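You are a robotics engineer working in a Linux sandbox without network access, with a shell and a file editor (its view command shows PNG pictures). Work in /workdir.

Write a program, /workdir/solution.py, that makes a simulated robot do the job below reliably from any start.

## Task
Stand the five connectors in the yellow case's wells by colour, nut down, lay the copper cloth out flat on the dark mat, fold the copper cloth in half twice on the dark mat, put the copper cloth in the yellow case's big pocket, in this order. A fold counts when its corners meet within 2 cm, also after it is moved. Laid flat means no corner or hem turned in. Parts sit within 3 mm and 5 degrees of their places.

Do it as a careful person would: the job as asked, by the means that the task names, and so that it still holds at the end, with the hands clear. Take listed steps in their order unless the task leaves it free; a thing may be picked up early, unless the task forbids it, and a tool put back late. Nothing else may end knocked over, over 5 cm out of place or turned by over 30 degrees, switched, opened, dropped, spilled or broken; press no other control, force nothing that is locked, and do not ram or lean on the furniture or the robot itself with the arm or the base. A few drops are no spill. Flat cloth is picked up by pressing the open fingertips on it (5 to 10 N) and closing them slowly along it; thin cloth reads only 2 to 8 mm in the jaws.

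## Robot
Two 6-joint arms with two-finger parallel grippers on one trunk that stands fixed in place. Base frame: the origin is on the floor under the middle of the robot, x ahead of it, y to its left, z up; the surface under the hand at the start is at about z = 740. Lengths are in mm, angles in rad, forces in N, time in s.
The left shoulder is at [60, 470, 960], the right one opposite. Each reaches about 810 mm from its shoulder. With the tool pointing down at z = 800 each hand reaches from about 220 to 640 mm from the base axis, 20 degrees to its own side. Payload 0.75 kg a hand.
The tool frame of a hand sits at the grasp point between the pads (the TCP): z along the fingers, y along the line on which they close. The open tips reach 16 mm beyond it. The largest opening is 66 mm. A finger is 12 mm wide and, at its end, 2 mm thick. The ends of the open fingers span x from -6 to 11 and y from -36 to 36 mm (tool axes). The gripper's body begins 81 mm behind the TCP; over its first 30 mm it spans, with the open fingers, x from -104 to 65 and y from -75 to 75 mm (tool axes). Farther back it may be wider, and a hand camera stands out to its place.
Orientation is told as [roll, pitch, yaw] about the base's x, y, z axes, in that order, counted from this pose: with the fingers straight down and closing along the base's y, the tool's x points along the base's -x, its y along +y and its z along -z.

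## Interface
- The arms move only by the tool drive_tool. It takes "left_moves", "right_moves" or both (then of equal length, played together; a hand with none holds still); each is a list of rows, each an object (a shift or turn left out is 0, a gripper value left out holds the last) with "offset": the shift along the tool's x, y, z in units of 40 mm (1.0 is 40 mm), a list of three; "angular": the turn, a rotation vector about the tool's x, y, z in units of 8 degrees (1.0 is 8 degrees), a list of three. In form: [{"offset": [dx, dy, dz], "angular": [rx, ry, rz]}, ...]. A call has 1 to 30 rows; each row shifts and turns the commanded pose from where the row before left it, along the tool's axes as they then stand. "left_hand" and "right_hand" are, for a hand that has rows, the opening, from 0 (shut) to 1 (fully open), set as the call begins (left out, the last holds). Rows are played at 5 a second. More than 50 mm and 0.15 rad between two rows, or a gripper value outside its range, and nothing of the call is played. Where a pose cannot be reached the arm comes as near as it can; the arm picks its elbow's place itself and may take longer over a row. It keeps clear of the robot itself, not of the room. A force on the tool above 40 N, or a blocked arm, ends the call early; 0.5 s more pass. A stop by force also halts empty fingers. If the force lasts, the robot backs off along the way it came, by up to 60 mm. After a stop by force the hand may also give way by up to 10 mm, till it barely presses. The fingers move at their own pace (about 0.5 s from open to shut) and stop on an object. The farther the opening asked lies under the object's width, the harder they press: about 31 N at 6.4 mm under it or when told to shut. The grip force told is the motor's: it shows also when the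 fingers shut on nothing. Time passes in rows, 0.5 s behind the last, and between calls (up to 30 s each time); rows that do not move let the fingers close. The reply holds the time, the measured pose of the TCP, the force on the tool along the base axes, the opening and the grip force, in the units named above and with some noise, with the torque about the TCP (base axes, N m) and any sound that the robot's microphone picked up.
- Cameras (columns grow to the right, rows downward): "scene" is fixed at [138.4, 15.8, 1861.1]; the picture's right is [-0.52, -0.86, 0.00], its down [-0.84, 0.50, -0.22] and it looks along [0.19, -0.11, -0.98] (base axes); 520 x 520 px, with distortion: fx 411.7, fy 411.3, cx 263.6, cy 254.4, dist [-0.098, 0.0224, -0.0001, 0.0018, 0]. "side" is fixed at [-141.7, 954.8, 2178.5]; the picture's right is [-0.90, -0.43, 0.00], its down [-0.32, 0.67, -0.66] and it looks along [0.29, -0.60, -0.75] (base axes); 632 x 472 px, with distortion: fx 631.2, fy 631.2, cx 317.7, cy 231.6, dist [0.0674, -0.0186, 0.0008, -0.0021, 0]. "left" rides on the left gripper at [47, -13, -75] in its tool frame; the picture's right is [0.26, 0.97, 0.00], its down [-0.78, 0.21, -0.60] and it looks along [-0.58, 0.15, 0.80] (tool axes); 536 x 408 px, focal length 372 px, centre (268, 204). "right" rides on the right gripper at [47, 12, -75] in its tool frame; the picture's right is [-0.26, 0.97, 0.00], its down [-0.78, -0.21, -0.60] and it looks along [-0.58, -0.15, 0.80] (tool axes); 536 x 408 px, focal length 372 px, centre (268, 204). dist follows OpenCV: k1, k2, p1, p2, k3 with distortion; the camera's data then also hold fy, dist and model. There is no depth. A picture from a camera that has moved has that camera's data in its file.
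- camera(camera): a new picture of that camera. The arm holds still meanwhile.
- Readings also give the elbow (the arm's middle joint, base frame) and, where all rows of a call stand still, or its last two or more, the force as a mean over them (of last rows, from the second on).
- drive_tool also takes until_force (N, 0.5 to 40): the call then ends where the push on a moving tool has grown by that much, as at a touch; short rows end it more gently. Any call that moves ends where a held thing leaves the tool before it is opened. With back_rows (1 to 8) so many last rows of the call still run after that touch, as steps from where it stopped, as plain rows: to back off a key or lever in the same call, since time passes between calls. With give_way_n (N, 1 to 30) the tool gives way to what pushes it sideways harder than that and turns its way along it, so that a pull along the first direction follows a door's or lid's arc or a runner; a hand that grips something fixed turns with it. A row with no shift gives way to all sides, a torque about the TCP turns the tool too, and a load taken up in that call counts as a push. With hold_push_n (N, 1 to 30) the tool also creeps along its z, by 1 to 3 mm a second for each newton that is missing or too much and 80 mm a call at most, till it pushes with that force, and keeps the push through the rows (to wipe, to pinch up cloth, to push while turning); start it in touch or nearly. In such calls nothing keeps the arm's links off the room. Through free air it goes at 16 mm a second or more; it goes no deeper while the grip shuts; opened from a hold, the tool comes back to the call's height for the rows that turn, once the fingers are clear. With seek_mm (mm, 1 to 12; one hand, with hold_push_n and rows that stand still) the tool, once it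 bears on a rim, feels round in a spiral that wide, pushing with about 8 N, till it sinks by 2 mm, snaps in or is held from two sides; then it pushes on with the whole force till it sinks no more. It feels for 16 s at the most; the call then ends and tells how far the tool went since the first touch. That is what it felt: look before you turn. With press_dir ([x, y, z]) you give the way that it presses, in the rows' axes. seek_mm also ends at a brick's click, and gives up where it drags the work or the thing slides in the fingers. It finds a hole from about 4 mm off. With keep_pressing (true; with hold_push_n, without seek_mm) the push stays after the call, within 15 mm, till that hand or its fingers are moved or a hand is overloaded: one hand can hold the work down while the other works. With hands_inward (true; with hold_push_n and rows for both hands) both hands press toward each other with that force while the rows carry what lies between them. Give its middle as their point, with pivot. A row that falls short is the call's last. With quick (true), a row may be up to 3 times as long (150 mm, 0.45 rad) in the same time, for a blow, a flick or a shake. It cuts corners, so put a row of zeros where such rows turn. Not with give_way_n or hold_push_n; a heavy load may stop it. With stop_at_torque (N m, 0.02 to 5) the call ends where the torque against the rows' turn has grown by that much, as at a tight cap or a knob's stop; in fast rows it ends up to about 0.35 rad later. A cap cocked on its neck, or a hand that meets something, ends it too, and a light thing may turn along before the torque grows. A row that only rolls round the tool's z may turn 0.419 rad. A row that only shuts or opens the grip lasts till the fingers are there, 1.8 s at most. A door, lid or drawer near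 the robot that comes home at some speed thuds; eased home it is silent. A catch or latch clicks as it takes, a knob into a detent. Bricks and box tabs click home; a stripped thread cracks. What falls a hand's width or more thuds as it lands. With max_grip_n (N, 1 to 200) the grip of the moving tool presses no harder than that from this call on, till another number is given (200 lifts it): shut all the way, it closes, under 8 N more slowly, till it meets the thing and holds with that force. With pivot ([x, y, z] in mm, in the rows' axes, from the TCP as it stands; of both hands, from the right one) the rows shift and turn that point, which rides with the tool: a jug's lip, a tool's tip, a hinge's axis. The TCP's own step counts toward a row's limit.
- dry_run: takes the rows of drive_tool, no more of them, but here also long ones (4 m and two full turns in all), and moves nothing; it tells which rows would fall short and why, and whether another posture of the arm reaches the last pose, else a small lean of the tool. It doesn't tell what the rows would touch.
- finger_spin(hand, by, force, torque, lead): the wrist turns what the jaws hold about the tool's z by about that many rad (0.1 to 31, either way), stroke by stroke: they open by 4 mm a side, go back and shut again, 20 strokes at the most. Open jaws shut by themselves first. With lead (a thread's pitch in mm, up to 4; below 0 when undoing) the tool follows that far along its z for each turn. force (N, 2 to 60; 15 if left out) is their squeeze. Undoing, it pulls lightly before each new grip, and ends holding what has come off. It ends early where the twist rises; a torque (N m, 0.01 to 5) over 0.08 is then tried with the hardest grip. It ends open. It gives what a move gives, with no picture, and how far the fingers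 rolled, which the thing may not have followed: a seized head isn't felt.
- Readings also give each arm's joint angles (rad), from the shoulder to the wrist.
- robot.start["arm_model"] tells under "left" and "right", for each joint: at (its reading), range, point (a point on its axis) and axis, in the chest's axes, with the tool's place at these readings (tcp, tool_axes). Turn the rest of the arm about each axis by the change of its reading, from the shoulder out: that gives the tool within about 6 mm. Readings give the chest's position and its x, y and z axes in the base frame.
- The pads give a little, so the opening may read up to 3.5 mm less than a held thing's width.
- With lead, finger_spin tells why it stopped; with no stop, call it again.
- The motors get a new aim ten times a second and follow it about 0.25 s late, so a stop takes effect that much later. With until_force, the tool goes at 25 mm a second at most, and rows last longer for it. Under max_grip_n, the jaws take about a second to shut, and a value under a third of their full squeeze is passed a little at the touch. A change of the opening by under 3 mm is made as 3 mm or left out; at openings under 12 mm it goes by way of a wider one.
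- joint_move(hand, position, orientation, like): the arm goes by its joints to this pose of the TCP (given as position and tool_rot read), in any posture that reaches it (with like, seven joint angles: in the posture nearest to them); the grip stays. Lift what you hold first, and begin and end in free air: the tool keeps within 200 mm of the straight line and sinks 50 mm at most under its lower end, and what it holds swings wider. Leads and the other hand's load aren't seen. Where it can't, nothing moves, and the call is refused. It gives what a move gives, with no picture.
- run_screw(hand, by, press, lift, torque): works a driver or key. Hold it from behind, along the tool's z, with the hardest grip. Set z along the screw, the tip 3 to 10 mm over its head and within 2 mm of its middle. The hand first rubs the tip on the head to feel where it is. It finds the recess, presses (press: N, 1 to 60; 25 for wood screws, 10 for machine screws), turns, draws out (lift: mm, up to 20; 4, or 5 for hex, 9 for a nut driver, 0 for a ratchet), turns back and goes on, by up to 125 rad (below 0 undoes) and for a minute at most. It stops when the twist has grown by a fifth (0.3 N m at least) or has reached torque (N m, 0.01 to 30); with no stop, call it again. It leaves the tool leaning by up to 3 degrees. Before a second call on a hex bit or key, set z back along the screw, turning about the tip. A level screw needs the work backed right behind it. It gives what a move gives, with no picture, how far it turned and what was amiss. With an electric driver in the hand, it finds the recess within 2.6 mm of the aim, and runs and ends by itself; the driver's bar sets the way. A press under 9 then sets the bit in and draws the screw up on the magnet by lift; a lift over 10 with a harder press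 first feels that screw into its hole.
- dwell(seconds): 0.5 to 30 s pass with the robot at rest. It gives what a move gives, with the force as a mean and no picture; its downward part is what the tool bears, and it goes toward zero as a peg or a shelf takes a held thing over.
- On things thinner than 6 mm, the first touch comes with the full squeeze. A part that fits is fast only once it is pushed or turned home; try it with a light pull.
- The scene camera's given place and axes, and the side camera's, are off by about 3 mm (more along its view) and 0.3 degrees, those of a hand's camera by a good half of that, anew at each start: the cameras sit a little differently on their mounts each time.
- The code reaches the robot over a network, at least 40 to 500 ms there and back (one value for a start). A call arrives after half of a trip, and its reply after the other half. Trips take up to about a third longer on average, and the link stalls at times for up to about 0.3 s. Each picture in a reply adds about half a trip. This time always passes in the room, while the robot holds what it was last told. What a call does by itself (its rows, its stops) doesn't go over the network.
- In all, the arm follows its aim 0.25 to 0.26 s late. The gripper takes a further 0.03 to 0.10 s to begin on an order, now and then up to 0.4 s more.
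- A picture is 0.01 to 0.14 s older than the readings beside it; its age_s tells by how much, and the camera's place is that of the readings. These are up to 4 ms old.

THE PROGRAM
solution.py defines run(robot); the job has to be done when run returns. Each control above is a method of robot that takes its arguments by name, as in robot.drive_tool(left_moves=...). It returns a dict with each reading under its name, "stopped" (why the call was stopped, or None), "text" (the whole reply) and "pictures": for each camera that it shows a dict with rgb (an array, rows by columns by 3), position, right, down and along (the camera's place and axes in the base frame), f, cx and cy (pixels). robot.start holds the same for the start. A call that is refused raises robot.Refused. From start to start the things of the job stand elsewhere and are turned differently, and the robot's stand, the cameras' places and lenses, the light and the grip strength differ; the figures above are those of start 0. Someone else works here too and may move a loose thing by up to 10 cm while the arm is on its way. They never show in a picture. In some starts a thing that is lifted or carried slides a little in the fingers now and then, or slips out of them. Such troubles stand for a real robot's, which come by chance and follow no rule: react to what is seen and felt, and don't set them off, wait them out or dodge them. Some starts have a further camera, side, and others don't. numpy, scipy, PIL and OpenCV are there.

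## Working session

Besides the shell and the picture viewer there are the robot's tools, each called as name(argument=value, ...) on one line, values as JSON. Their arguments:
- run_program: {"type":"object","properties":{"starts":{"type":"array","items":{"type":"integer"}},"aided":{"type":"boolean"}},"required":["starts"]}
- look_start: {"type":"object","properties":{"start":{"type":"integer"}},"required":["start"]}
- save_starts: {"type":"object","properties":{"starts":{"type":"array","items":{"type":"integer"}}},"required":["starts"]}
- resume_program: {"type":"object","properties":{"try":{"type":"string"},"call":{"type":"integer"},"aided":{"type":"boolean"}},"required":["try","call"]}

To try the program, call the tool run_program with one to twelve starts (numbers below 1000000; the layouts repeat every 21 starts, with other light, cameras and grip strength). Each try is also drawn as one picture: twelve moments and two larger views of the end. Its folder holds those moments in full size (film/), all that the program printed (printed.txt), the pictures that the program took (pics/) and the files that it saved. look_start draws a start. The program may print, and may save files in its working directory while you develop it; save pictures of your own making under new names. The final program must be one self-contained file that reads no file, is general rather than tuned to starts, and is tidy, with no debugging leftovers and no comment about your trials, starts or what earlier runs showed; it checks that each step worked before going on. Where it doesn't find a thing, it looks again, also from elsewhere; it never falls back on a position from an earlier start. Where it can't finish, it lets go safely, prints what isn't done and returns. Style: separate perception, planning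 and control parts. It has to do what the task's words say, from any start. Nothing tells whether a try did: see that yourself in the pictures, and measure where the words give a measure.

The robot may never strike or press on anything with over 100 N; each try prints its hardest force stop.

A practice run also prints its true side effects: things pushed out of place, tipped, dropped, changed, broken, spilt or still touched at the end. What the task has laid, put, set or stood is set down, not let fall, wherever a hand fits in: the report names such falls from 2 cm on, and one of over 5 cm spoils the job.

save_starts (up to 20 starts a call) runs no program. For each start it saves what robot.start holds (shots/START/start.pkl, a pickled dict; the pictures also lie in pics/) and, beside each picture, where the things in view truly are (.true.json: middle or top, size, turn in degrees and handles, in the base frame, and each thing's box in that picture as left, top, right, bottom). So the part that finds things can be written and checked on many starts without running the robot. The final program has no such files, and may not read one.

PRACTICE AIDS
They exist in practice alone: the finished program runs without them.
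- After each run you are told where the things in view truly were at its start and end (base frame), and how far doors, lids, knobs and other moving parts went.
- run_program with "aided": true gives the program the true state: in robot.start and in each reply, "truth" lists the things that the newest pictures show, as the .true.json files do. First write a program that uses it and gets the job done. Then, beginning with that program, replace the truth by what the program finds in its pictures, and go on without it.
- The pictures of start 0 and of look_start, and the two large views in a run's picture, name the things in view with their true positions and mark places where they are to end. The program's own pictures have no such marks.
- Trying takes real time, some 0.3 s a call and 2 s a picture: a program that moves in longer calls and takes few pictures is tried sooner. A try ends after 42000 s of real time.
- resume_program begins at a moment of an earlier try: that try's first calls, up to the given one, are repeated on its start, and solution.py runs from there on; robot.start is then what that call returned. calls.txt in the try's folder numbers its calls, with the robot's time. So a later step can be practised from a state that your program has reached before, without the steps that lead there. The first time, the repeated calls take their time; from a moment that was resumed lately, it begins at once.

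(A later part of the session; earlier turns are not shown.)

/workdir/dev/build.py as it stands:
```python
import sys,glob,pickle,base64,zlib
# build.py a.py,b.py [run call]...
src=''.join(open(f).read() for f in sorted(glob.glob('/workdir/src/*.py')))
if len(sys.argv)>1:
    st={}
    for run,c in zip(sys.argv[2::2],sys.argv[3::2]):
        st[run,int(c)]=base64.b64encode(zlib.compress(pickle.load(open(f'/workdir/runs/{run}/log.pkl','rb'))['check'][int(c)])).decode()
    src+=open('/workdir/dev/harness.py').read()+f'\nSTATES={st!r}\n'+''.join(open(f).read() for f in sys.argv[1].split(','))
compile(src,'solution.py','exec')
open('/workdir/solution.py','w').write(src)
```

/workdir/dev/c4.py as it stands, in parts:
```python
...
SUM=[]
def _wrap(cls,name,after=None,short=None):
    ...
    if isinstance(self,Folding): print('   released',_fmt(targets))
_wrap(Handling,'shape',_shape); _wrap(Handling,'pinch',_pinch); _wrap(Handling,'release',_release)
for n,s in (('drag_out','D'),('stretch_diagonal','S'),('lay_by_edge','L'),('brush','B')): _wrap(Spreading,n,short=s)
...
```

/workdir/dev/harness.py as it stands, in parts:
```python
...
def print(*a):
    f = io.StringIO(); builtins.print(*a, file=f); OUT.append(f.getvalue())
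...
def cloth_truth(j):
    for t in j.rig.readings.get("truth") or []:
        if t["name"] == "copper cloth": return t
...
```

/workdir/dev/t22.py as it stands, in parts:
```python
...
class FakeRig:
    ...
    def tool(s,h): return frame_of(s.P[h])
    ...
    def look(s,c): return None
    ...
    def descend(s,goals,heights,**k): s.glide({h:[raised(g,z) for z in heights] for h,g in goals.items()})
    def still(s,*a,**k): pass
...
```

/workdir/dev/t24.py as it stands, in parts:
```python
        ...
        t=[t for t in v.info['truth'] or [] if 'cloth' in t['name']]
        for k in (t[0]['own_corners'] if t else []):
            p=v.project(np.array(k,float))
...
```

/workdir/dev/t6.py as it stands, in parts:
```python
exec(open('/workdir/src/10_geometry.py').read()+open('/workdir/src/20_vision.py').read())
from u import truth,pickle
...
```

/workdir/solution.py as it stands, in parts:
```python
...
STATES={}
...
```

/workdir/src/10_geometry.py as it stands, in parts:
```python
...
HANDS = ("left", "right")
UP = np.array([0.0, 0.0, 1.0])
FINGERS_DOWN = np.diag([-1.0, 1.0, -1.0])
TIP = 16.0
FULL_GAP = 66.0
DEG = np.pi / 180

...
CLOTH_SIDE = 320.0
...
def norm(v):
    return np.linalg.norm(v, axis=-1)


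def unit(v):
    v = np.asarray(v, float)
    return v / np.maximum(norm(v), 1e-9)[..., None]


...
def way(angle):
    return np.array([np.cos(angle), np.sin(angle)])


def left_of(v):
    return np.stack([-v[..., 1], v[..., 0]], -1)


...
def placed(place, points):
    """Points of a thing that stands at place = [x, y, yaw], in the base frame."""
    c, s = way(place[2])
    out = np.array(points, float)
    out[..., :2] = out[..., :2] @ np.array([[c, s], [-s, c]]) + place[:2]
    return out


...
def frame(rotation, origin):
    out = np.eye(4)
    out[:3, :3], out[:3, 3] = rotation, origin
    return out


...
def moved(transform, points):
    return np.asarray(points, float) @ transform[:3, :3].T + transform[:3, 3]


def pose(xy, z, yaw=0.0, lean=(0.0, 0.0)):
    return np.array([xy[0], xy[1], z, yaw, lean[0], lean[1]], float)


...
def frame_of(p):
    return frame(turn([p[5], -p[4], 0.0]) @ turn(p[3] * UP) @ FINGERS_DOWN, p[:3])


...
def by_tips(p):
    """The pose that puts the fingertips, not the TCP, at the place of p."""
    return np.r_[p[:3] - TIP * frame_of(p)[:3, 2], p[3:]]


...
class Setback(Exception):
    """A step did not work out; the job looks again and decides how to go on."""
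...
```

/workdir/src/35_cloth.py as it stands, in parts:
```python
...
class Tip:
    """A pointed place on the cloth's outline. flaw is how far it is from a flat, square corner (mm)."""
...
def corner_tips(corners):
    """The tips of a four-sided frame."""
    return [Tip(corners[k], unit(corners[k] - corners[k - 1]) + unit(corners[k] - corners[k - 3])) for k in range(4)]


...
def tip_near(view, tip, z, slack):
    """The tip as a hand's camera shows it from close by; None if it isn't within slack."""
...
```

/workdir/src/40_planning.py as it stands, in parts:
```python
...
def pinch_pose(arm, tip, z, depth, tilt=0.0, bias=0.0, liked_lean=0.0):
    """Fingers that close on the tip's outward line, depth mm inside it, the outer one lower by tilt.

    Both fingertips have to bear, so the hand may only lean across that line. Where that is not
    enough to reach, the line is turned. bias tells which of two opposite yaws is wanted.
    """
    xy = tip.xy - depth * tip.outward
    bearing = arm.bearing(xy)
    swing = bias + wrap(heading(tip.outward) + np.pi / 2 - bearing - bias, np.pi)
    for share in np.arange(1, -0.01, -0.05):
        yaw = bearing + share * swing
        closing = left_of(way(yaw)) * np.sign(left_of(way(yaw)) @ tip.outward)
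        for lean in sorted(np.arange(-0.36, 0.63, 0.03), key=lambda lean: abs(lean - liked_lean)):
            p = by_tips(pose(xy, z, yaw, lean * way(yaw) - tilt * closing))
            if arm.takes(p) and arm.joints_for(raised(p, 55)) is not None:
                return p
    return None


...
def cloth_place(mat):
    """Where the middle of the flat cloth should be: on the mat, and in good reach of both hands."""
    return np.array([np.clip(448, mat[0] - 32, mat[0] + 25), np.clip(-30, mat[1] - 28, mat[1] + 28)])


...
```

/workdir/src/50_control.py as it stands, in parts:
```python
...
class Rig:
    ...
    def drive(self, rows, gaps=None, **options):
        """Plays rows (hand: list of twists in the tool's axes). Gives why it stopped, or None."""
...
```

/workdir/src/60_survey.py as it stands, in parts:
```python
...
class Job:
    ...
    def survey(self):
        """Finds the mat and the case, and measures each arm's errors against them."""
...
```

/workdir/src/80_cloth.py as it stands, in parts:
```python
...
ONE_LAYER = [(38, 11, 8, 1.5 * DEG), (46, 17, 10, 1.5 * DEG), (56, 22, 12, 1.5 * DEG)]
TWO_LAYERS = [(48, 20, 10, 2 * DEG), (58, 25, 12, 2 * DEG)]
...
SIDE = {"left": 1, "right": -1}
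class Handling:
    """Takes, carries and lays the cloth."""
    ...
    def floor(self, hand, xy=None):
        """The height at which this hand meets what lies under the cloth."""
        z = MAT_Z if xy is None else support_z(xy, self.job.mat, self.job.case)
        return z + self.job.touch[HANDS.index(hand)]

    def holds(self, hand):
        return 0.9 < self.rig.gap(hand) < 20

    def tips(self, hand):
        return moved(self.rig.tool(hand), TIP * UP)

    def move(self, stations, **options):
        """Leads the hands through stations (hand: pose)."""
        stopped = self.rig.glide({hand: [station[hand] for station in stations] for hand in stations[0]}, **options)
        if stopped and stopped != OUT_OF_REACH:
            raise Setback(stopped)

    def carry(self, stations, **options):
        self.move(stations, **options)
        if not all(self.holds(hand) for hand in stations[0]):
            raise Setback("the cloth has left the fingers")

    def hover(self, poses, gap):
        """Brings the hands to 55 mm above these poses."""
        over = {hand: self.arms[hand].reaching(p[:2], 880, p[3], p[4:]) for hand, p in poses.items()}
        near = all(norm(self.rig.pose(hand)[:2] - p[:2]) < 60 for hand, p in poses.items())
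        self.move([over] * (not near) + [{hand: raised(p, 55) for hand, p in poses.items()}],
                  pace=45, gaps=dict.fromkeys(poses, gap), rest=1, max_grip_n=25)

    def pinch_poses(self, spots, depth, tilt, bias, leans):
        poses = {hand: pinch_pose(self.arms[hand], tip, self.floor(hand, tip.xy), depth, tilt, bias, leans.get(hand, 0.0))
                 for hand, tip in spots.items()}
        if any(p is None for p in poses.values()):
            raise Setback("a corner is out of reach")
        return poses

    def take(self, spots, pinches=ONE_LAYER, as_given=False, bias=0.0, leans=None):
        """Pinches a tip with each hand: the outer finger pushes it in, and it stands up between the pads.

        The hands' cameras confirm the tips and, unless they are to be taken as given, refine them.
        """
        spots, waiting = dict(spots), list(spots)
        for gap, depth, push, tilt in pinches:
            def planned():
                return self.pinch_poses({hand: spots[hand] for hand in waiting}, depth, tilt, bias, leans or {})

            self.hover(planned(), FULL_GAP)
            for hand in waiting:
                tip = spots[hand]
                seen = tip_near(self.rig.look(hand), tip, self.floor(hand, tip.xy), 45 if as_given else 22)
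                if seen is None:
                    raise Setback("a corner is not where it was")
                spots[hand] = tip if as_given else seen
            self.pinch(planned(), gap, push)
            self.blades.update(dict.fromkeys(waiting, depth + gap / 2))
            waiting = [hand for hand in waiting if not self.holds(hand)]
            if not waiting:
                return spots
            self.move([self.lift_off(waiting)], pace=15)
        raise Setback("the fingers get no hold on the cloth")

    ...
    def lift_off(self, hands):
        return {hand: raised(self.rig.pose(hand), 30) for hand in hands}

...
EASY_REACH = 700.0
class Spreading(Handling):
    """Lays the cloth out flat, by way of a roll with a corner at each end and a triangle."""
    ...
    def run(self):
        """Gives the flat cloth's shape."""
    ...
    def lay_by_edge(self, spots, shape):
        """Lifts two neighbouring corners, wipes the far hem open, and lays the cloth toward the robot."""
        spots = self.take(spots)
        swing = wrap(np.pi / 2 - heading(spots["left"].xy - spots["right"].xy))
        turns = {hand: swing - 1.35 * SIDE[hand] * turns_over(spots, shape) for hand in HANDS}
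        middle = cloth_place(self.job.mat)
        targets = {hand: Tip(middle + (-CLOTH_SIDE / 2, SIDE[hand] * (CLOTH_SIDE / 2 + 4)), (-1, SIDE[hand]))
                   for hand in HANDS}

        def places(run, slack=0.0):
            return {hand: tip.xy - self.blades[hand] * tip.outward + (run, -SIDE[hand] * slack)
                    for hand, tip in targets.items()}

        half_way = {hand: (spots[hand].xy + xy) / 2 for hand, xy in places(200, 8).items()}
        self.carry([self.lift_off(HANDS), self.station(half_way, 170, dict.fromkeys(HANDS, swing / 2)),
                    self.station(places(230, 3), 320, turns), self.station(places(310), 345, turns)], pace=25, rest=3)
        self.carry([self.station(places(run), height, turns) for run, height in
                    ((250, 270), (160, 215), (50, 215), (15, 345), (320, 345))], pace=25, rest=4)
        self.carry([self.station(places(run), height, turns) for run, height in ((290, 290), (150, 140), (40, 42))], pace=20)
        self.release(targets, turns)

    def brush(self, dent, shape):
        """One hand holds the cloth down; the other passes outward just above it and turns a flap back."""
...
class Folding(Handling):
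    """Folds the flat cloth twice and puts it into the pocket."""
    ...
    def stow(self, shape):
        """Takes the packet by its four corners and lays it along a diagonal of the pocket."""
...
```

```bash
cd /workdir; python3 - <<'E'
import re
p='src/40_planning.py'; s=open(p).read()
s=s.replace("""            p = by_tips(pose(xy, z, yaw, lean * way(yaw) - tilt * closing))
""","""            edge = FINGER_HALF * np.clip(lean / 0.1, -1, 1)
            p = by_tips(pose(xy + edge * way(yaw), z + edge * np.sin(lean), yaw, lean * way(yaw) - tilt * closing))
""")
s=s.replace("""    Both fingertips have to bear, so the hand may only lean across that line. Where that is not
    enough to reach, the line is turned. bias tells which of two opposite yaws is wanted.
""","""    Both fingertips have to bear, so the hand may only lean across that line, on which it then
    sets their lower edges. Where that is not enough to reach, the line is turned.
    bias tells which of two opposite yaws is wanted.
""")
s=s.replace("np.array([np.clip(448, mat[0] - 32, mat[0] + 25), np.clip(-30, mat[1] - 28, mat[1] + 28)])","np.array([np.clip(441, mat[0] - 35, mat[0] + 25), np.clip(-12, mat[1] - 32, mat[1] + 32)])")
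open(p,'w').write(s)
p='src/10_geometry.py'; s=open(p).read()
s=s.replace("TIP = 16.0\n","TIP = 16.0\nFINGER_HALF = 6.0\n")
open(p,'w').write(s)
p='src/80_cloth.py'; s=open(p).read()
s=s.replace("targets = {hand: Tip(middle + (-CLOTH_SIDE / 2, SIDE","targets = {hand: Tip(middle + (-CLOTH_SIDE / 2 - 9, SIDE")
s=s.replace("            self.move([self.lift_off(waiting)], pace=15)\n","            self.rig.still(waiting, 1, gaps=dict.fromkeys(waiting, 20))\n            self.move([self.lift_off(waiting)], pace=15)\n")
open(p,'w').write(s)
E
cat > dev/x1.py <<'E'

RNG=[None]; VAR={}
def corners_now(self):
    t=cloth_truth(self.job)
    return np.array(t['own_corners'],float) if t else None
def trace(self,tag,hands=HANDS):
    c=None
    for h in hands:
        self.rig.look(h); c2=corners_now(self); c=c if c2 is None else c2
    if c is None: print('   [%d] %s no truth'%(NCALL[0],tag)); return
    out=[]
    for h in hands:
        T=self.rig.tool(h); loc=moved(np.linalg.inv(T),c)-TIP*UP; k=np.argsort(norm(loc))[:2]
        out.append('%s tips %s gap %.1f loc %s'%(h[0],self.tips(h).round().astype(int).tolist(),self.rig.gap(h),[loc[j].round().astype(int).tolist() for j in k if norm(loc[j])<70]))
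    print('   [%d] %s'%(NCALL[0],tag),' | '.join(out),'C',c.round().astype(int).tolist())
def pinch(self, poses, gap, push):
    rig = self.rig
    rig.descend({hand: p - np.r_[11 * p[4:], 0, 0, 0, 0] for hand, p in poses.items()}, [36, 22, 10], gaps=dict.fromkeys(poses, gap))
    rig.still(poses, 5, hold_push_n=push)
    rows={}
    for hand, p in poses.items():
        self.job.touch[HANDS.index(hand)] += 0.5 * np.clip(rig.pose(hand)[2] - p[2], -3, 3)
        self.yaws[hand] = p[3]
        inward=-np.sign(frame_of(p)[:2,1]@self.spots[hand].outward)
        rows[hand]=[np.r_[0,0,0,0,inward*gap/4*VAR['follow'],0]]*2+[np.zeros(6)]*3
    print('   down',[(h[0],(rig.pose(h)-p)[:3].round().astype(int).tolist()) for h,p in poses.items()])
    rig.drive(rows, gaps=dict.fromkeys(poses, 0), hold_push_n=push)
    trace(self,'pinched',list(poses))
Handling.pinch=pinch
def take(self, spots, pinches=ONE_LAYER, as_given=False, bias=0.0, leans=None):
    spots, waiting = dict(spots), list(spots); self.spots=spots
    for gap, depth, push, tilt in pinches:
        def planned():
            return self.pinch_poses({hand: spots[hand] for hand in waiting}, depth, tilt, bias, leans or {})
        self.hover(planned(), FULL_GAP)
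        for hand in waiting:
            tip = spots[hand]
            seen = tip_near(self.rig.look(hand), tip, self.floor(hand, tip.xy), 45 if as_given else 22)
            if seen is None:
                raise Setback("a corner is not where it was")
            print('   seen',hand[0],(seen.xy-tip.xy).round().tolist())
            spots[hand] = tip if as_given else seen
        self.pinch(planned(), gap, push)
        self.blades.update(dict.fromkeys(waiting, depth + gap / 2))
        waiting = [hand for hand in waiting if not self.holds(hand)]
        if not waiting:
            return spots
        self.rig.still(waiting, 1, gaps=dict.fromkeys(waiting, 20))
        self.move([self.lift_off(waiting)], pace=15)
    raise Setback("the fingers get no hold on the cloth")
Handling.take=take
def rot2(a,v): return placed(np.r_[0,0,a],v)
def carry_over(self, targets, turns, leans=None, lead=None):
    starts = {hand: self.tips(hand)[:2] for hand in targets}
    ends = {hand: tip.xy - self.blades[hand] * tip.outward for hand, tip in targets.items()}
    hem=unit(ends['left']-ends['right']); apart=norm(starts['left']-starts['right'])+VAR['taut']
    print('   apart %.0f planned %.0f'%(apart,norm(ends['left']-ends['right'])))
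    mid=ends['right']+hem*apart/2 if lead else (ends['left']+ends['right'])/2
    ends={h:mid+SIDE[h]*hem*apart/2 for h in HANDS}
    wide={h:starts[h]+SIDE[h]*hem*VAR['taut']/2 for h in HANDS}
    span = np.mean([norm(ends[hand] - starts[hand]) for hand in targets])
    lean0={h:self.rig.pose(h)[4:] for h in HANDS}
    def lean(share):
        if leans: return leans
        return {h:rot2(turns[h]*min(1,1.3*share),lean0[h])-0.4*min(1,1.3*share)*targets[h].outward for h in HANDS}
    def station(share, height):
        return self.station({hand: wide[hand] + share * (ends[hand] - wide[hand]) for hand in targets},
                            height, {hand: turns[hand] * min(1.0, 1.3 * share) for hand in targets}, lean(share))
    self.carry([station(s,r*span+4) for s,r in ((0.03, 0.05),(0.25, 0.27),(0.5, 0.42))], pace=16)
    trace(self,'roof')
    self.carry([station(s,r*span+4) for s,r in ((0.72, 0.30),(0.9, 0.16),(0.99,0.10))], pace=16)
    trace(self,'hover')
    h0=VAR['height']; low=station(1,h0)
    print('   low',{h[0]:(p[3:]/DEG).round().tolist() for h,p in low.items()})
    self.rig.descend(low,[14,6,0])
    trace(self,'low')
    self.rig.still(HANDS,2,gaps=dict.fromkeys(HANDS,13))
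    trace(self,'open')
    def out(run,height):
        o={}
        for h in HANDS:
            d=unit(targets[h].outward+VAR['ybias']*SIDE[h]*hem)
            r=np.clip(EASY_REACH+10 - norm(ends[h] - self.arms[h].shoulder[:2]), 0, run)
            o.update(self.station({h:ends[h]+r*d},height,turns,lean(1)))
        return o
    self.rig.descend(out(12,h0),[0]); self.rig.descend(out(26,h0),[0])
    self.move([out(42,h0+3),out(50,h0+50)],pace=10)
    trace(self,'away')
Folding.carry_over=carry_over
def fold_once(self, shape):
    near_right, far_right, far_left, near_left = corner_tips(shape.frame())
    self.take({"left": far_left, "right": far_right}, as_given=True)
    self.carry_over({"left": near_left, "right": near_right}, {"left": -1.5, "right": 1.5})
Folding.fold_once=fold_once
def fold_again(self, shape):
    near_right, far_right, far_left, near_left = corner_tips(shape.frame())
    along = unit(far_left.xy - far_right.xy)
    far_left.outward, far_right.outward = (unit(side * along - 0.6 * left_of(along)) for side in (1, -1))
    self.take({"left": far_left, "right": near_left}, TWO_LAYERS, as_given=True, leans={"left": -0.18, "right": 0.24})
    shoulder = self.arms["left"].shoulder[:2]
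    shift = along * next(run for run in range(0, 200, 5) if norm(far_right.xy + (run + 45) * along - shoulder) < EASY_REACH)
    leans = {"left": (-0.1, -0.5), "right": (0.1, 0.6)}
    print('   shift',shift)
    if shift.any():
        self.carry([self.station({hand: self.tips(hand)[:2] + share * shift for hand in HANDS}, 8, dict.fromkeys(HANDS, 0.0), leans)
                    for share in (0.1, 1.0)], pace=10)
    self.carry_over({"left": Tip(far_right.xy + shift, far_right.outward), "right": Tip(near_right.xy + shift, near_right.outward)},
                    {"left": 1.0, "right": -1.45}, leans, 'right')
Folding.fold_again=fold_again
E
cat > dev/e17.py <<'E'
def experiment(job):
    try:
        rng=np.random.default_rng(int(1e3*np.abs(job.rig.readings['left_wrist_force']).sum()+1e4*np.abs(job.rig.readings['right_wrist_force']).sum()))
        VAR.update(follow=1.0,taut=10,height=float(rng.choice([8,13])),ybias=float(rng.choice([0,1.5])))
        print(VAR); SUM.append('h%d y%d'%(VAR['height'],VAR['ybias']))
        if not STATES: job.survey()
        print('mat',job.mat,'case',job.case)
        S=Spreading(job); S.MOST_STEPS=6; F=Folding(job)
        try: shape=S.run()
        except Setback as e:
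            shape=S.shape()
            if shape.share<.9: raise
        F.fold_once(shape); shape=F.shape(); F.fold_again(shape); shape=F.shape(); F.stow(shape); job.rig.look('right'); F.shape()
    finally: builtins.print(*SUM)
E
cat dev/t22.py
```

```text
from lib import *
# dry plan of the folds with a fake rig; hand to hand room
st=state('030_start10',253)
rd=st['rig']['readings']
SPH=np.array([(0,0,-5,10),(0,0,-50,26),(-3,55,-98,32),(-3,-55,-98,32),(-3,0,-98,36),(-92,0,-112,33),(-55,0,-135,18),(52,0,-85,20),(0,0,-150,35),(0,0,-200,38)],float)
def room(a,b):
    A,B=moved(frame_of(a),SPH[:,:3]),moved(frame_of(b),SPH[:,:3]); D=norm(A[:,None]-B[None])-SPH[:,3][:,None]-SPH[:,3][None]
    return D.min(),np.unravel_index(D.argmin(),D.shape)
class FakeRig:
    def __init__(s):
        s.arms={h:Arm(rd['arm_model'][h],np.array(rd['chest position'])) for h in HANDS}; s.P=dict(PARK); s.g=dict.fromkeys(HANDS,2.); s.worst=(999,); s.log=[]; s.q={}
    def pose(s,h): return s.P[h]
    def tool(s,h): return frame_of(s.P[h])
    def gap(s,h): return 2.
    def look(s,c): return None
    def glide(s,paths,**k):
        n=len(next(iter(paths.values()))); worst=(999,); bad=0; jump=0
        for i in range(n):
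            a=dict(s.P)
            for t in np.linspace(0,1,9)[1:]:
                for h in paths:
                    s.P[h]=a[h]+t*(paths[h][i]-a[h]); q=s.arms[h].joints_for(s.P[h],0.0); bad+=q is None
                    if q is not None:
                        if h in s.q: jump=max(jump,np.abs(q-s.q[h]).max())
                        s.q[h]=q
                r=room(s.P['left'],s.P['right']); worst=min(worst,(round(r[0]),tuple(map(int,r[1])),i))
        s.log.append((worst,bad,round(jump/DEG),{h[0]:(s.P[h][:3].round().astype(int).tolist(),(s.P[h][3:]/DEG).round().astype(int).tolist()) for h in paths}))
    def descend(s,goals,heights,**k): s.glide({h:[raised(g,z) for z in heights] for h,g in goals.items()})
    def still(s,*a,**k): pass
import lib; lib.tip_near=lambda v,tip,z,s:tip
def rect(c,w,h,a): 
    P=placed(np.r_[c,a*DEG],SQUARE*(w/2,h/2)); return Shape(np.vstack([np.linspace(a,b,200,endpoint=False) for a,b in zip(P,np.roll(P,-1,0))]))
for mat,a in (((430,-80),0),((480,-80),6),((480,20),-6)):
    class J: pass
    j=J(); j.rig=FakeRig(); j.mat=np.r_[mat,0.]; j.case=j.mat+(5,-345,0); j.touch=np.array([2.,2.]); c=cloth_place(j.mat)
    F=Folding(j); S=Spreading(j)
    sq=rect(c,322,322,a); cs=sq.corners()
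    for name,f in (('F1',lambda:F.fold_once(sq)),('F2',lambda:F.fold_again(rect(c-(80,0),163,324,a))),('W',lambda:F.stow(rect((c[0]-80,-65),163,163,a))),
                   ('Lfar',lambda:S.lay_by_edge({'left':cs[2],'right':cs[1]},sq)),('Lnear',lambda:S.lay_by_edge({'left':cs[3],'right':cs[0]},sq)),
                   ('D',lambda:S.drag_out(Tip((390,175),(-1,-1)),rect((450,280),200,200,0))),('S',lambda:S.stretch_diagonal({'left':Tip((400,380),(0,1)),'right':Tip((400,-80),(0,-1))})),
                   *[('B%d'%k,lambda k=k:S.brush(Tip(cs[k].xy-15*cs[k].outward,cs[k].outward,flaw=15),sq)) for k in range(4)]):
        j.rig.P=dict(PARK); j.rig.log=[]; j.rig.q={}
        try: f()
        except Setback as e: print('SETBACK',e)
        L=j.rig.log; print(mat,a,name,'room',min(l[0] for l in L),'bad',[l[1] for l in L],'jump',[l[2] for l in L])
        if name in sys.argv[1:]:
            for l in L: print('    ',l)
for run,c in (('032_start10',273),('032_start10',269),('033_start10',274),('033_start10',269),('033_start10',266)):
    r=state(run,c); rg=Rig.__new__(Rig); rg.__dict__.update(r['rig']); rg.arms={h:Arm(rd['arm_model'][h],np.array(rd['chest position'])) for h in HANDS}
    for h in HANDS: rg.arms[h].errors=r['errors'][h]
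    print(run,c,room(rg.pose('left'),rg.pose('right')))
```

```bash
cd /workdir/dev; python3 - <<'E'
s=open('t22.py').read()
s=s.replace("    def still(s,*a,**k): pass\n","    def still(s,*a,**k): pass\n    def drive(s,*a,**k): pass\n")
s=s.replace("import lib; lib.tip_near=lambda v,tip,z,s:tip\n","""import lib; lib.tip_near=lambda v,tip,z,s:tip
for f in [a for a in sys.argv[1:] if a.endswith('.py')]:
    exec(open(f).read(),lib.__dict__); lib.trace=lambda *a,**k:None; lib.print=lambda *a,**k:None; lib.NCALL=[0]; lib.VAR.update(follow=1,taut=10,height=8,ybias=1.5)
""")
s=s.replace("s.log.append((worst,bad,round(jump/DEG),{","s.log.append((worst,bad,round(jump/DEG),[np.round(s.q[h][3:5],2).tolist() for h in paths],{")
s=s[:s.index("for run,c in (('032")]
s=s.replace("(((430,-80),0),((480,-80),6),((480,20),-6))","(((430,-30),0),((480,-80),5),((480,20),-5))").replace(",\n                   *[('B%d'%k,lambda k=k:S.brush(Tip(cs[k].xy-15*cs[k].outward,cs[k].outward,flaw=15),sq)) for k in range(4)])",")")
open('t22.py','w').write(s)
E
python3 t22.py x1.py F1 F2 | head -42 | cut -c1-200; python3 t22.py x1.py | tail -14
```

```text
(430, -30) 0 F1 room (142, (5, 5), 0) bad [0, 0, 0, 0, 0, 0, 0, 0] jump [34, 0, 5, 4, 1, 1, 1, 7]
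     ((142, (5, 5), 1), 0, 34, [[0.08, 1.25], [0.07, 1.32]], {'l': ([596, 140, 816], [-45, 7, -10]), 'r': ([597, -163, 816], [45, 5, 7])})
     ((142, (5, 5), 0), 0, 0, [[0.09, 1.15], [0.07, 1.22]], {'l': ([595, 141, 771], [-45, 7, -10]), 'r': ([596, -164, 771], [45, 5, 7])})
     ((144, (5, 5), 1), 0, 5, [[0.35, 0.8], [0.28, 0.81]], {'l': ([447, 150, 889], [-101, 7, -22]), 'r': ([447, -173, 889], [101, 7, 19])})
     ((167, (5, 5), 0), 0, 4, [[0.8, 0.26], [0.66, 0.22]], {'l': ([302, 150, 794], [-131, 7, -24]), 'r': ([302, -173, 794], [131, 9, 22])})
     ((214, (5, 5), 0), 0, 1, [[1.07, 0.21], [0.99, 0.16]], {'l': ([299, 150, 768], [-131, 7, -24]), 'r': ([299, -173, 768], [131, 9, 22])})
     ((216, (5, 5), 0), 0, 1, [[1.17, 0.21], [1.12, 0.15]], {'l': ([296, 162, 768], [-131, 7, -24]), 'r': ([295, -185, 768], [131, 9, 22])})
     ((240, (5, 5), 0), 0, 1, [[1.28, 0.21], [1.28, 0.15]], {'l': ([291, 175, 768], [-131, 7, -24]), 'r': ([291, -198, 768], [131, 9, 22])})
     ((267, (5, 5), 0), 0, 7, [[0.81, 0.3], [0.68, 0.26]], {'l': ([284, 198, 818], [-131, 7, -24]), 'r': ([283, -221, 818], [131, 9, 22])})
(430, -30) 0 F2 room (15, (3, 5), 0) bad [0, 0, 0, 0, 0, 0, 0, 0, 0] jump [42, 0, 7, 4, 4, 2, 1, 1, 4]
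     ((41, (7, 5), 1), 0, 42, [[0.07, 1.35], [-0.24, 1.06]], {'l': ([430, 135, 817], [-31, -10, 4]), 'r': ([293, 136, 818], [45, 17, 14])})
     ((41, (7, 5), 0), 0, 0, [[0.07, 1.27], [-0.26, 0.96]], {'l': ([432, 134, 772], [-31, -10, 4]), 'r': ([290, 133, 773], [45, 17, 14])})
     ((15, (3, 5), 0), 0, 7, [[0.74, 0.76], [0.29, 0.49]], {'l': ([430, 158, 769], [-31, -6, -29]), 'r': ([293, 143, 768], [45, 6, 34])})
     ((16, (3, 5), 0), 0, 4, [[0.5, 1.08], [0.51, 0.45]], {'l': ([446, 23, 881], [6, -6, -29]), 'r': ([299, 3, 880], [-9, 6, 34])})
     ((59, (7, 2), 0), 0, 4, [[0.66, 0.71], [1.52, 0.35]], {'l': ([454, -106, 790], [26, 4, -43]), 'r': ([309, -134, 792], [-38, 6, 34])})
     ((66, (7, 2), 0), 0, 2, [[0.86, 0.56], [1.72, 0.35]], {'l': ([453, -107, 766], [26, 7, -47]), 'r': ([309, -137, 768], [-38, 6, 34])})
     ((70, (7, 2), 0), 0, 1, [[0.86, 0.56], [1.81, 0.35]], {'l': ([454, -108, 766], [26, 7, -47]), 'r': ([298, -141, 768], [-38, 6, 34])})
     ((80, (7, 2), 0), 0, 1, [[0.86, 0.56], [1.9, 0.35]], {'l': ([454, -108, 766], [26, 7, -47]), 'r': ([285, -146, 768], [-38, 6, 34])})
     ((92, (7, 2), 0), 0, 4, [[0.58, 0.82], [1.57, 0.31]], {'l': ([455, -109, 817], [26, 3, -41]), 'r': ([262, -154, 818], [-38, 6, 34])})
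(430, -30) 0 W room (584, (3, 5), 3) bad [0, 0, 0, 0, 0, 0] jump [26, 0, 10, 2, 1, 1]
(430, -30) 0 Lfar room (63, (5, 5), 1) bad [0, 0, 0, 0, 0, 0, 0] jump [34, 0, 9, 7, 8, 6, 2]
(430, -30) 0 Lnear room (88, (5, 5), 1) bad [0, 0, 0, 0, 0, 0, 0] jump [25, 0, 10, 7, 7, 5, 1]
(430, -30) 0 D room (526, (3, 2), 1) bad [0, 0, 0, 0, 0, 0] jump [21, 0, 9, 10, 1, 1]
(430, -30) 0 S room (219, (3, 2), 1) bad [0, 0, 0, 0, 0, 0] jump [25, 0, 4, 6, 3, 1]
(480, -80) 5 F1 room (151, (5, 5), 0) bad [0, 0, 0, 0, 0, 0, 0, 0] jump [35, 0, 5, 4, 1, 1, 5, 6]
     ((151, (5, 5), 1), 0, 35, [[0.06, 1.18], [0.12, 1.24]], {'l': ([586, 117, 814], [-40, 10, -10]), 'r': ([613, -186, 816], [50, 7, 10])})
     ((151, (5, 5), 0), 0, 0, [[0.06, 1.07], [0.12, 1.13]], {'l': ([584, 119, 769], [-40, 10, -10]), 'r': ([612, -187, 771], [50, 7, 10])})
     ((156, (5, 5), 0), 0, 5, [[0.32, 0.75], [0.42, 0.86]], {'l': ([437, 114, 888], [-96, 9, -23]), 'r': ([465, -209, 888], [106, 5, 23])})
     ((181, (5, 5), 0), 0, 4, [[0.6, 0.24], [0.98, 0.37]], {'l': ([293, 102, 793], [-126, 8, -25]), 'r': ([321, -222, 794], [136, 5, 25])})
     ((225, (5, 5), 0), 0, 1, [[0.83, 0.18], [1.21, 0.32]], {'l': ([290, 102, 768], [-126, 8, -25]), 'r': ([318, -222, 768], [136, 5, 25])})
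     ((228, (5, 5), 0), 0, 1, [[0.95, 0.16], [1.25, 0.33]], {'l': ([285, 113, 768], [-126, 8, -25]), 'r': ([315, -234, 768], [136, 5, 25])})
     ((247, (5, 5), 0), 0, 5, [[1.11, 0.15], [0.9, 0.32]], {'l': ([280, 126, 768], [-126, 8, -25]), 'r': ([312, -246, 769], [117, 4, 20])})
     ((253, (5, 5), 0), 0, 6, [[0.66, 0.24], [0.9, 0.44]], {'l': ([271, 148, 818], [-126, 8, -25]), 'r': ([307, -271, 818], [136, 5, 25])})
(480, -80) 5 F2 room (22, (3, 5), 0) bad [0, 0, 0, 0, 0, 0, 0, 0, 0] jump [38, 0, 10, 4, 3, 2, 1, 1, 3]
     ((26, (7, 5), 1), 0, 38, [[0.09, 1.39], [-0.13, 1.09]], {'l': ([421, 104, 817], [-26, -10, 3]), 'r': ([286, 95, 815], [50, 10, 9])})
     ((27, (7, 5), 0), 0, 0, [[0.09, 1.3], [-0.14, 0.99]], {'l': ([423, 104, 772], [-26, -10, 3]), 'r': ([284, 94, 770], [50, 10, 9])})
     ((22, (3, 5), 0), 0, 10, [[0.77, 0.73], [0.3, 0.45]], {'l': ([417, 162, 769], [-26, -6, -29]), 'r': ([281, 137, 768], [50, 6, 34])})
     ((26, (3, 5), 0), 0, 4, [[0.51, 1.06], [0.52, 0.45]], {'l': ([444, 29, 881], [11, -6, -29]), 'r': ([298, -3, 880], [-4, 6, 34])})
     ((65, (7, 2), 0), 0, 3, [[0.66, 0.72], [1.47, 0.37]], {'l': ([462, -98, 790], [31, 4, -43]), 'r': ([320, -139, 792], [-33, 6, 34])})
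     ((72, (7, 2), 0), 0, 2, [[0.86, 0.57], [1.66, 0.37]], {'l': ([462, -100, 766], [31, 7, -47]), 'r': ([320, -142, 768], [-33, 6, 34])})
     ((77, (7, 2), 0), 0, 1, [[0.85, 0.57], [1.73, 0.37]], {'l': ([464, -101, 766], [31, 7, -47]), 'r': ([309, -147, 768], [-33, 6, 34])})
     ((87, (7, 2), 0), 0, 1, [[0.85, 0.57], [1.83, 0.37]], {'l': ([464, -101, 766], [31, 7, -47]), 'r': ([297, -153, 768], [-33, 6, 34])})
(480, -80) 5 F1 room (151, (5, 5), 0) bad [0, 0, 0, 0, 0, 0, 0, 0] jump [35, 0, 5, 4, 1, 1, 5, 6]
(480, -80) 5 F2 room (22, (3, 5), 0) bad [0, 0, 0, 0, 0, 0, 0, 0, 0] jump [38, 0, 10, 4, 3, 2, 1, 1, 3]
(480, -80) 5 W room (589, (3, 5), 3) bad [0, 0, 0, 0, 0, 0] jump [25, 0, 8, 3, 1, 1]
(480, -80) 5 Lfar room (63, (5, 5), 1) bad [0, 0, 0, 0, 0, 0, 0] jump [35, 0, 10, 9, 10, 5, 2]
(480, -80) 5 Lnear room (135, (5, 7), 1) bad [0, 0, 0, 0, 0, 0, 0] jump [29, 0, 11, 9, 8, 5, 1]
(480, -80) 5 D room (526, (3, 2), 1) bad [0, 0, 0, 0, 0, 0] jump [21, 0, 9, 10, 1, 1]
(480, -80) 5 S room (219, (3, 2), 1) bad [0, 0, 0, 0, 0, 0] jump [25, 0, 5, 6, 3, 1]
(480, 20) -5 F1 room (154, (5, 5), 1) bad [0, 0, 0, 0, 0, 0, 0, 0] jump [33, 0, 5, 4, 2, 0, 0, 2]
(480, 20) -5 F2 room (4, (3, 5), 0) bad [0, 0, 0, 0, 0, 0, 0, 0, 0] jump [41, 0, 8, 4, 4, 1, 1, 1, 4]
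(480, 20) -5 W room (584, (3, 5), 3) bad [0, 0, 0, 0, 0, 0] jump [26, 0, 5, 3, 1, 1]
(480, 20) -5 Lfar room (63, (5, 5), 1) bad [0, 0, 0, 0, 0, 0, 0] jump [32, 0, 10, 6, 7, 5, 1]
(480, 20) -5 Lnear room (88, (5, 5), 1) bad [0, 0, 0, 0, 0, 0, 0] jump [25, 0, 9, 6, 7, 5, 1]
(480, 20) -5 D room (526, (3, 2), 1) bad [0, 0, 0, 0, 0, 0] jump [21, 0, 9, 10, 1, 1]
(480, 20) -5 S room (219, (3, 2), 1) bad [0, 0, 0, 0, 0, 0] jump [25, 0, 4, 7, 3, 1]Exception ignored on flushing sys.stdout:
BrokenPipeError: [Errno 32] Broken pipe
```

```bash
cd /workdir/dev; sed -i 's/side \* along - 0.6 \* left_of/side * along - 0.42 * left_of/; s/{"left": 1.0, "right": -1.45}/{"left": 0.8, "right": -1.45}/' x1.py; python3 t22.py x1.py | grep F2; python3 - <<'E'
s=open('c4.py').read()
s=s.replace("_wrap(Handling,'pinch',_pinch); ","_wrap(Handling,'pinch',_pinch); ")
open('c4.py','w').write(s)
E
python3 build.py x1.py,c4.py,e17.py
```

```text
(430, -30) 0 F2 room (21, (3, 5), 0) bad [0, 0, 0, 0, 0, 0, 0, 0, 0] jump [42, 0, 7, 4, 4, 1, 1, 1, 4]
(480, -80) 5 F2 room (26, (7, 5), 0) bad [0, 0, 0, 0, 0, 0, 0, 0, 0] jump [38, 0, 10, 4, 3, 1, 1, 1, 3]
(480, 20) -5 F2 room (10, (3, 5), 0) bad [0, 0, 0, 0, 0, 0, 0, 0, 0] jump [41, 0, 8, 4, 4, 1, 1, 1, 4]
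```

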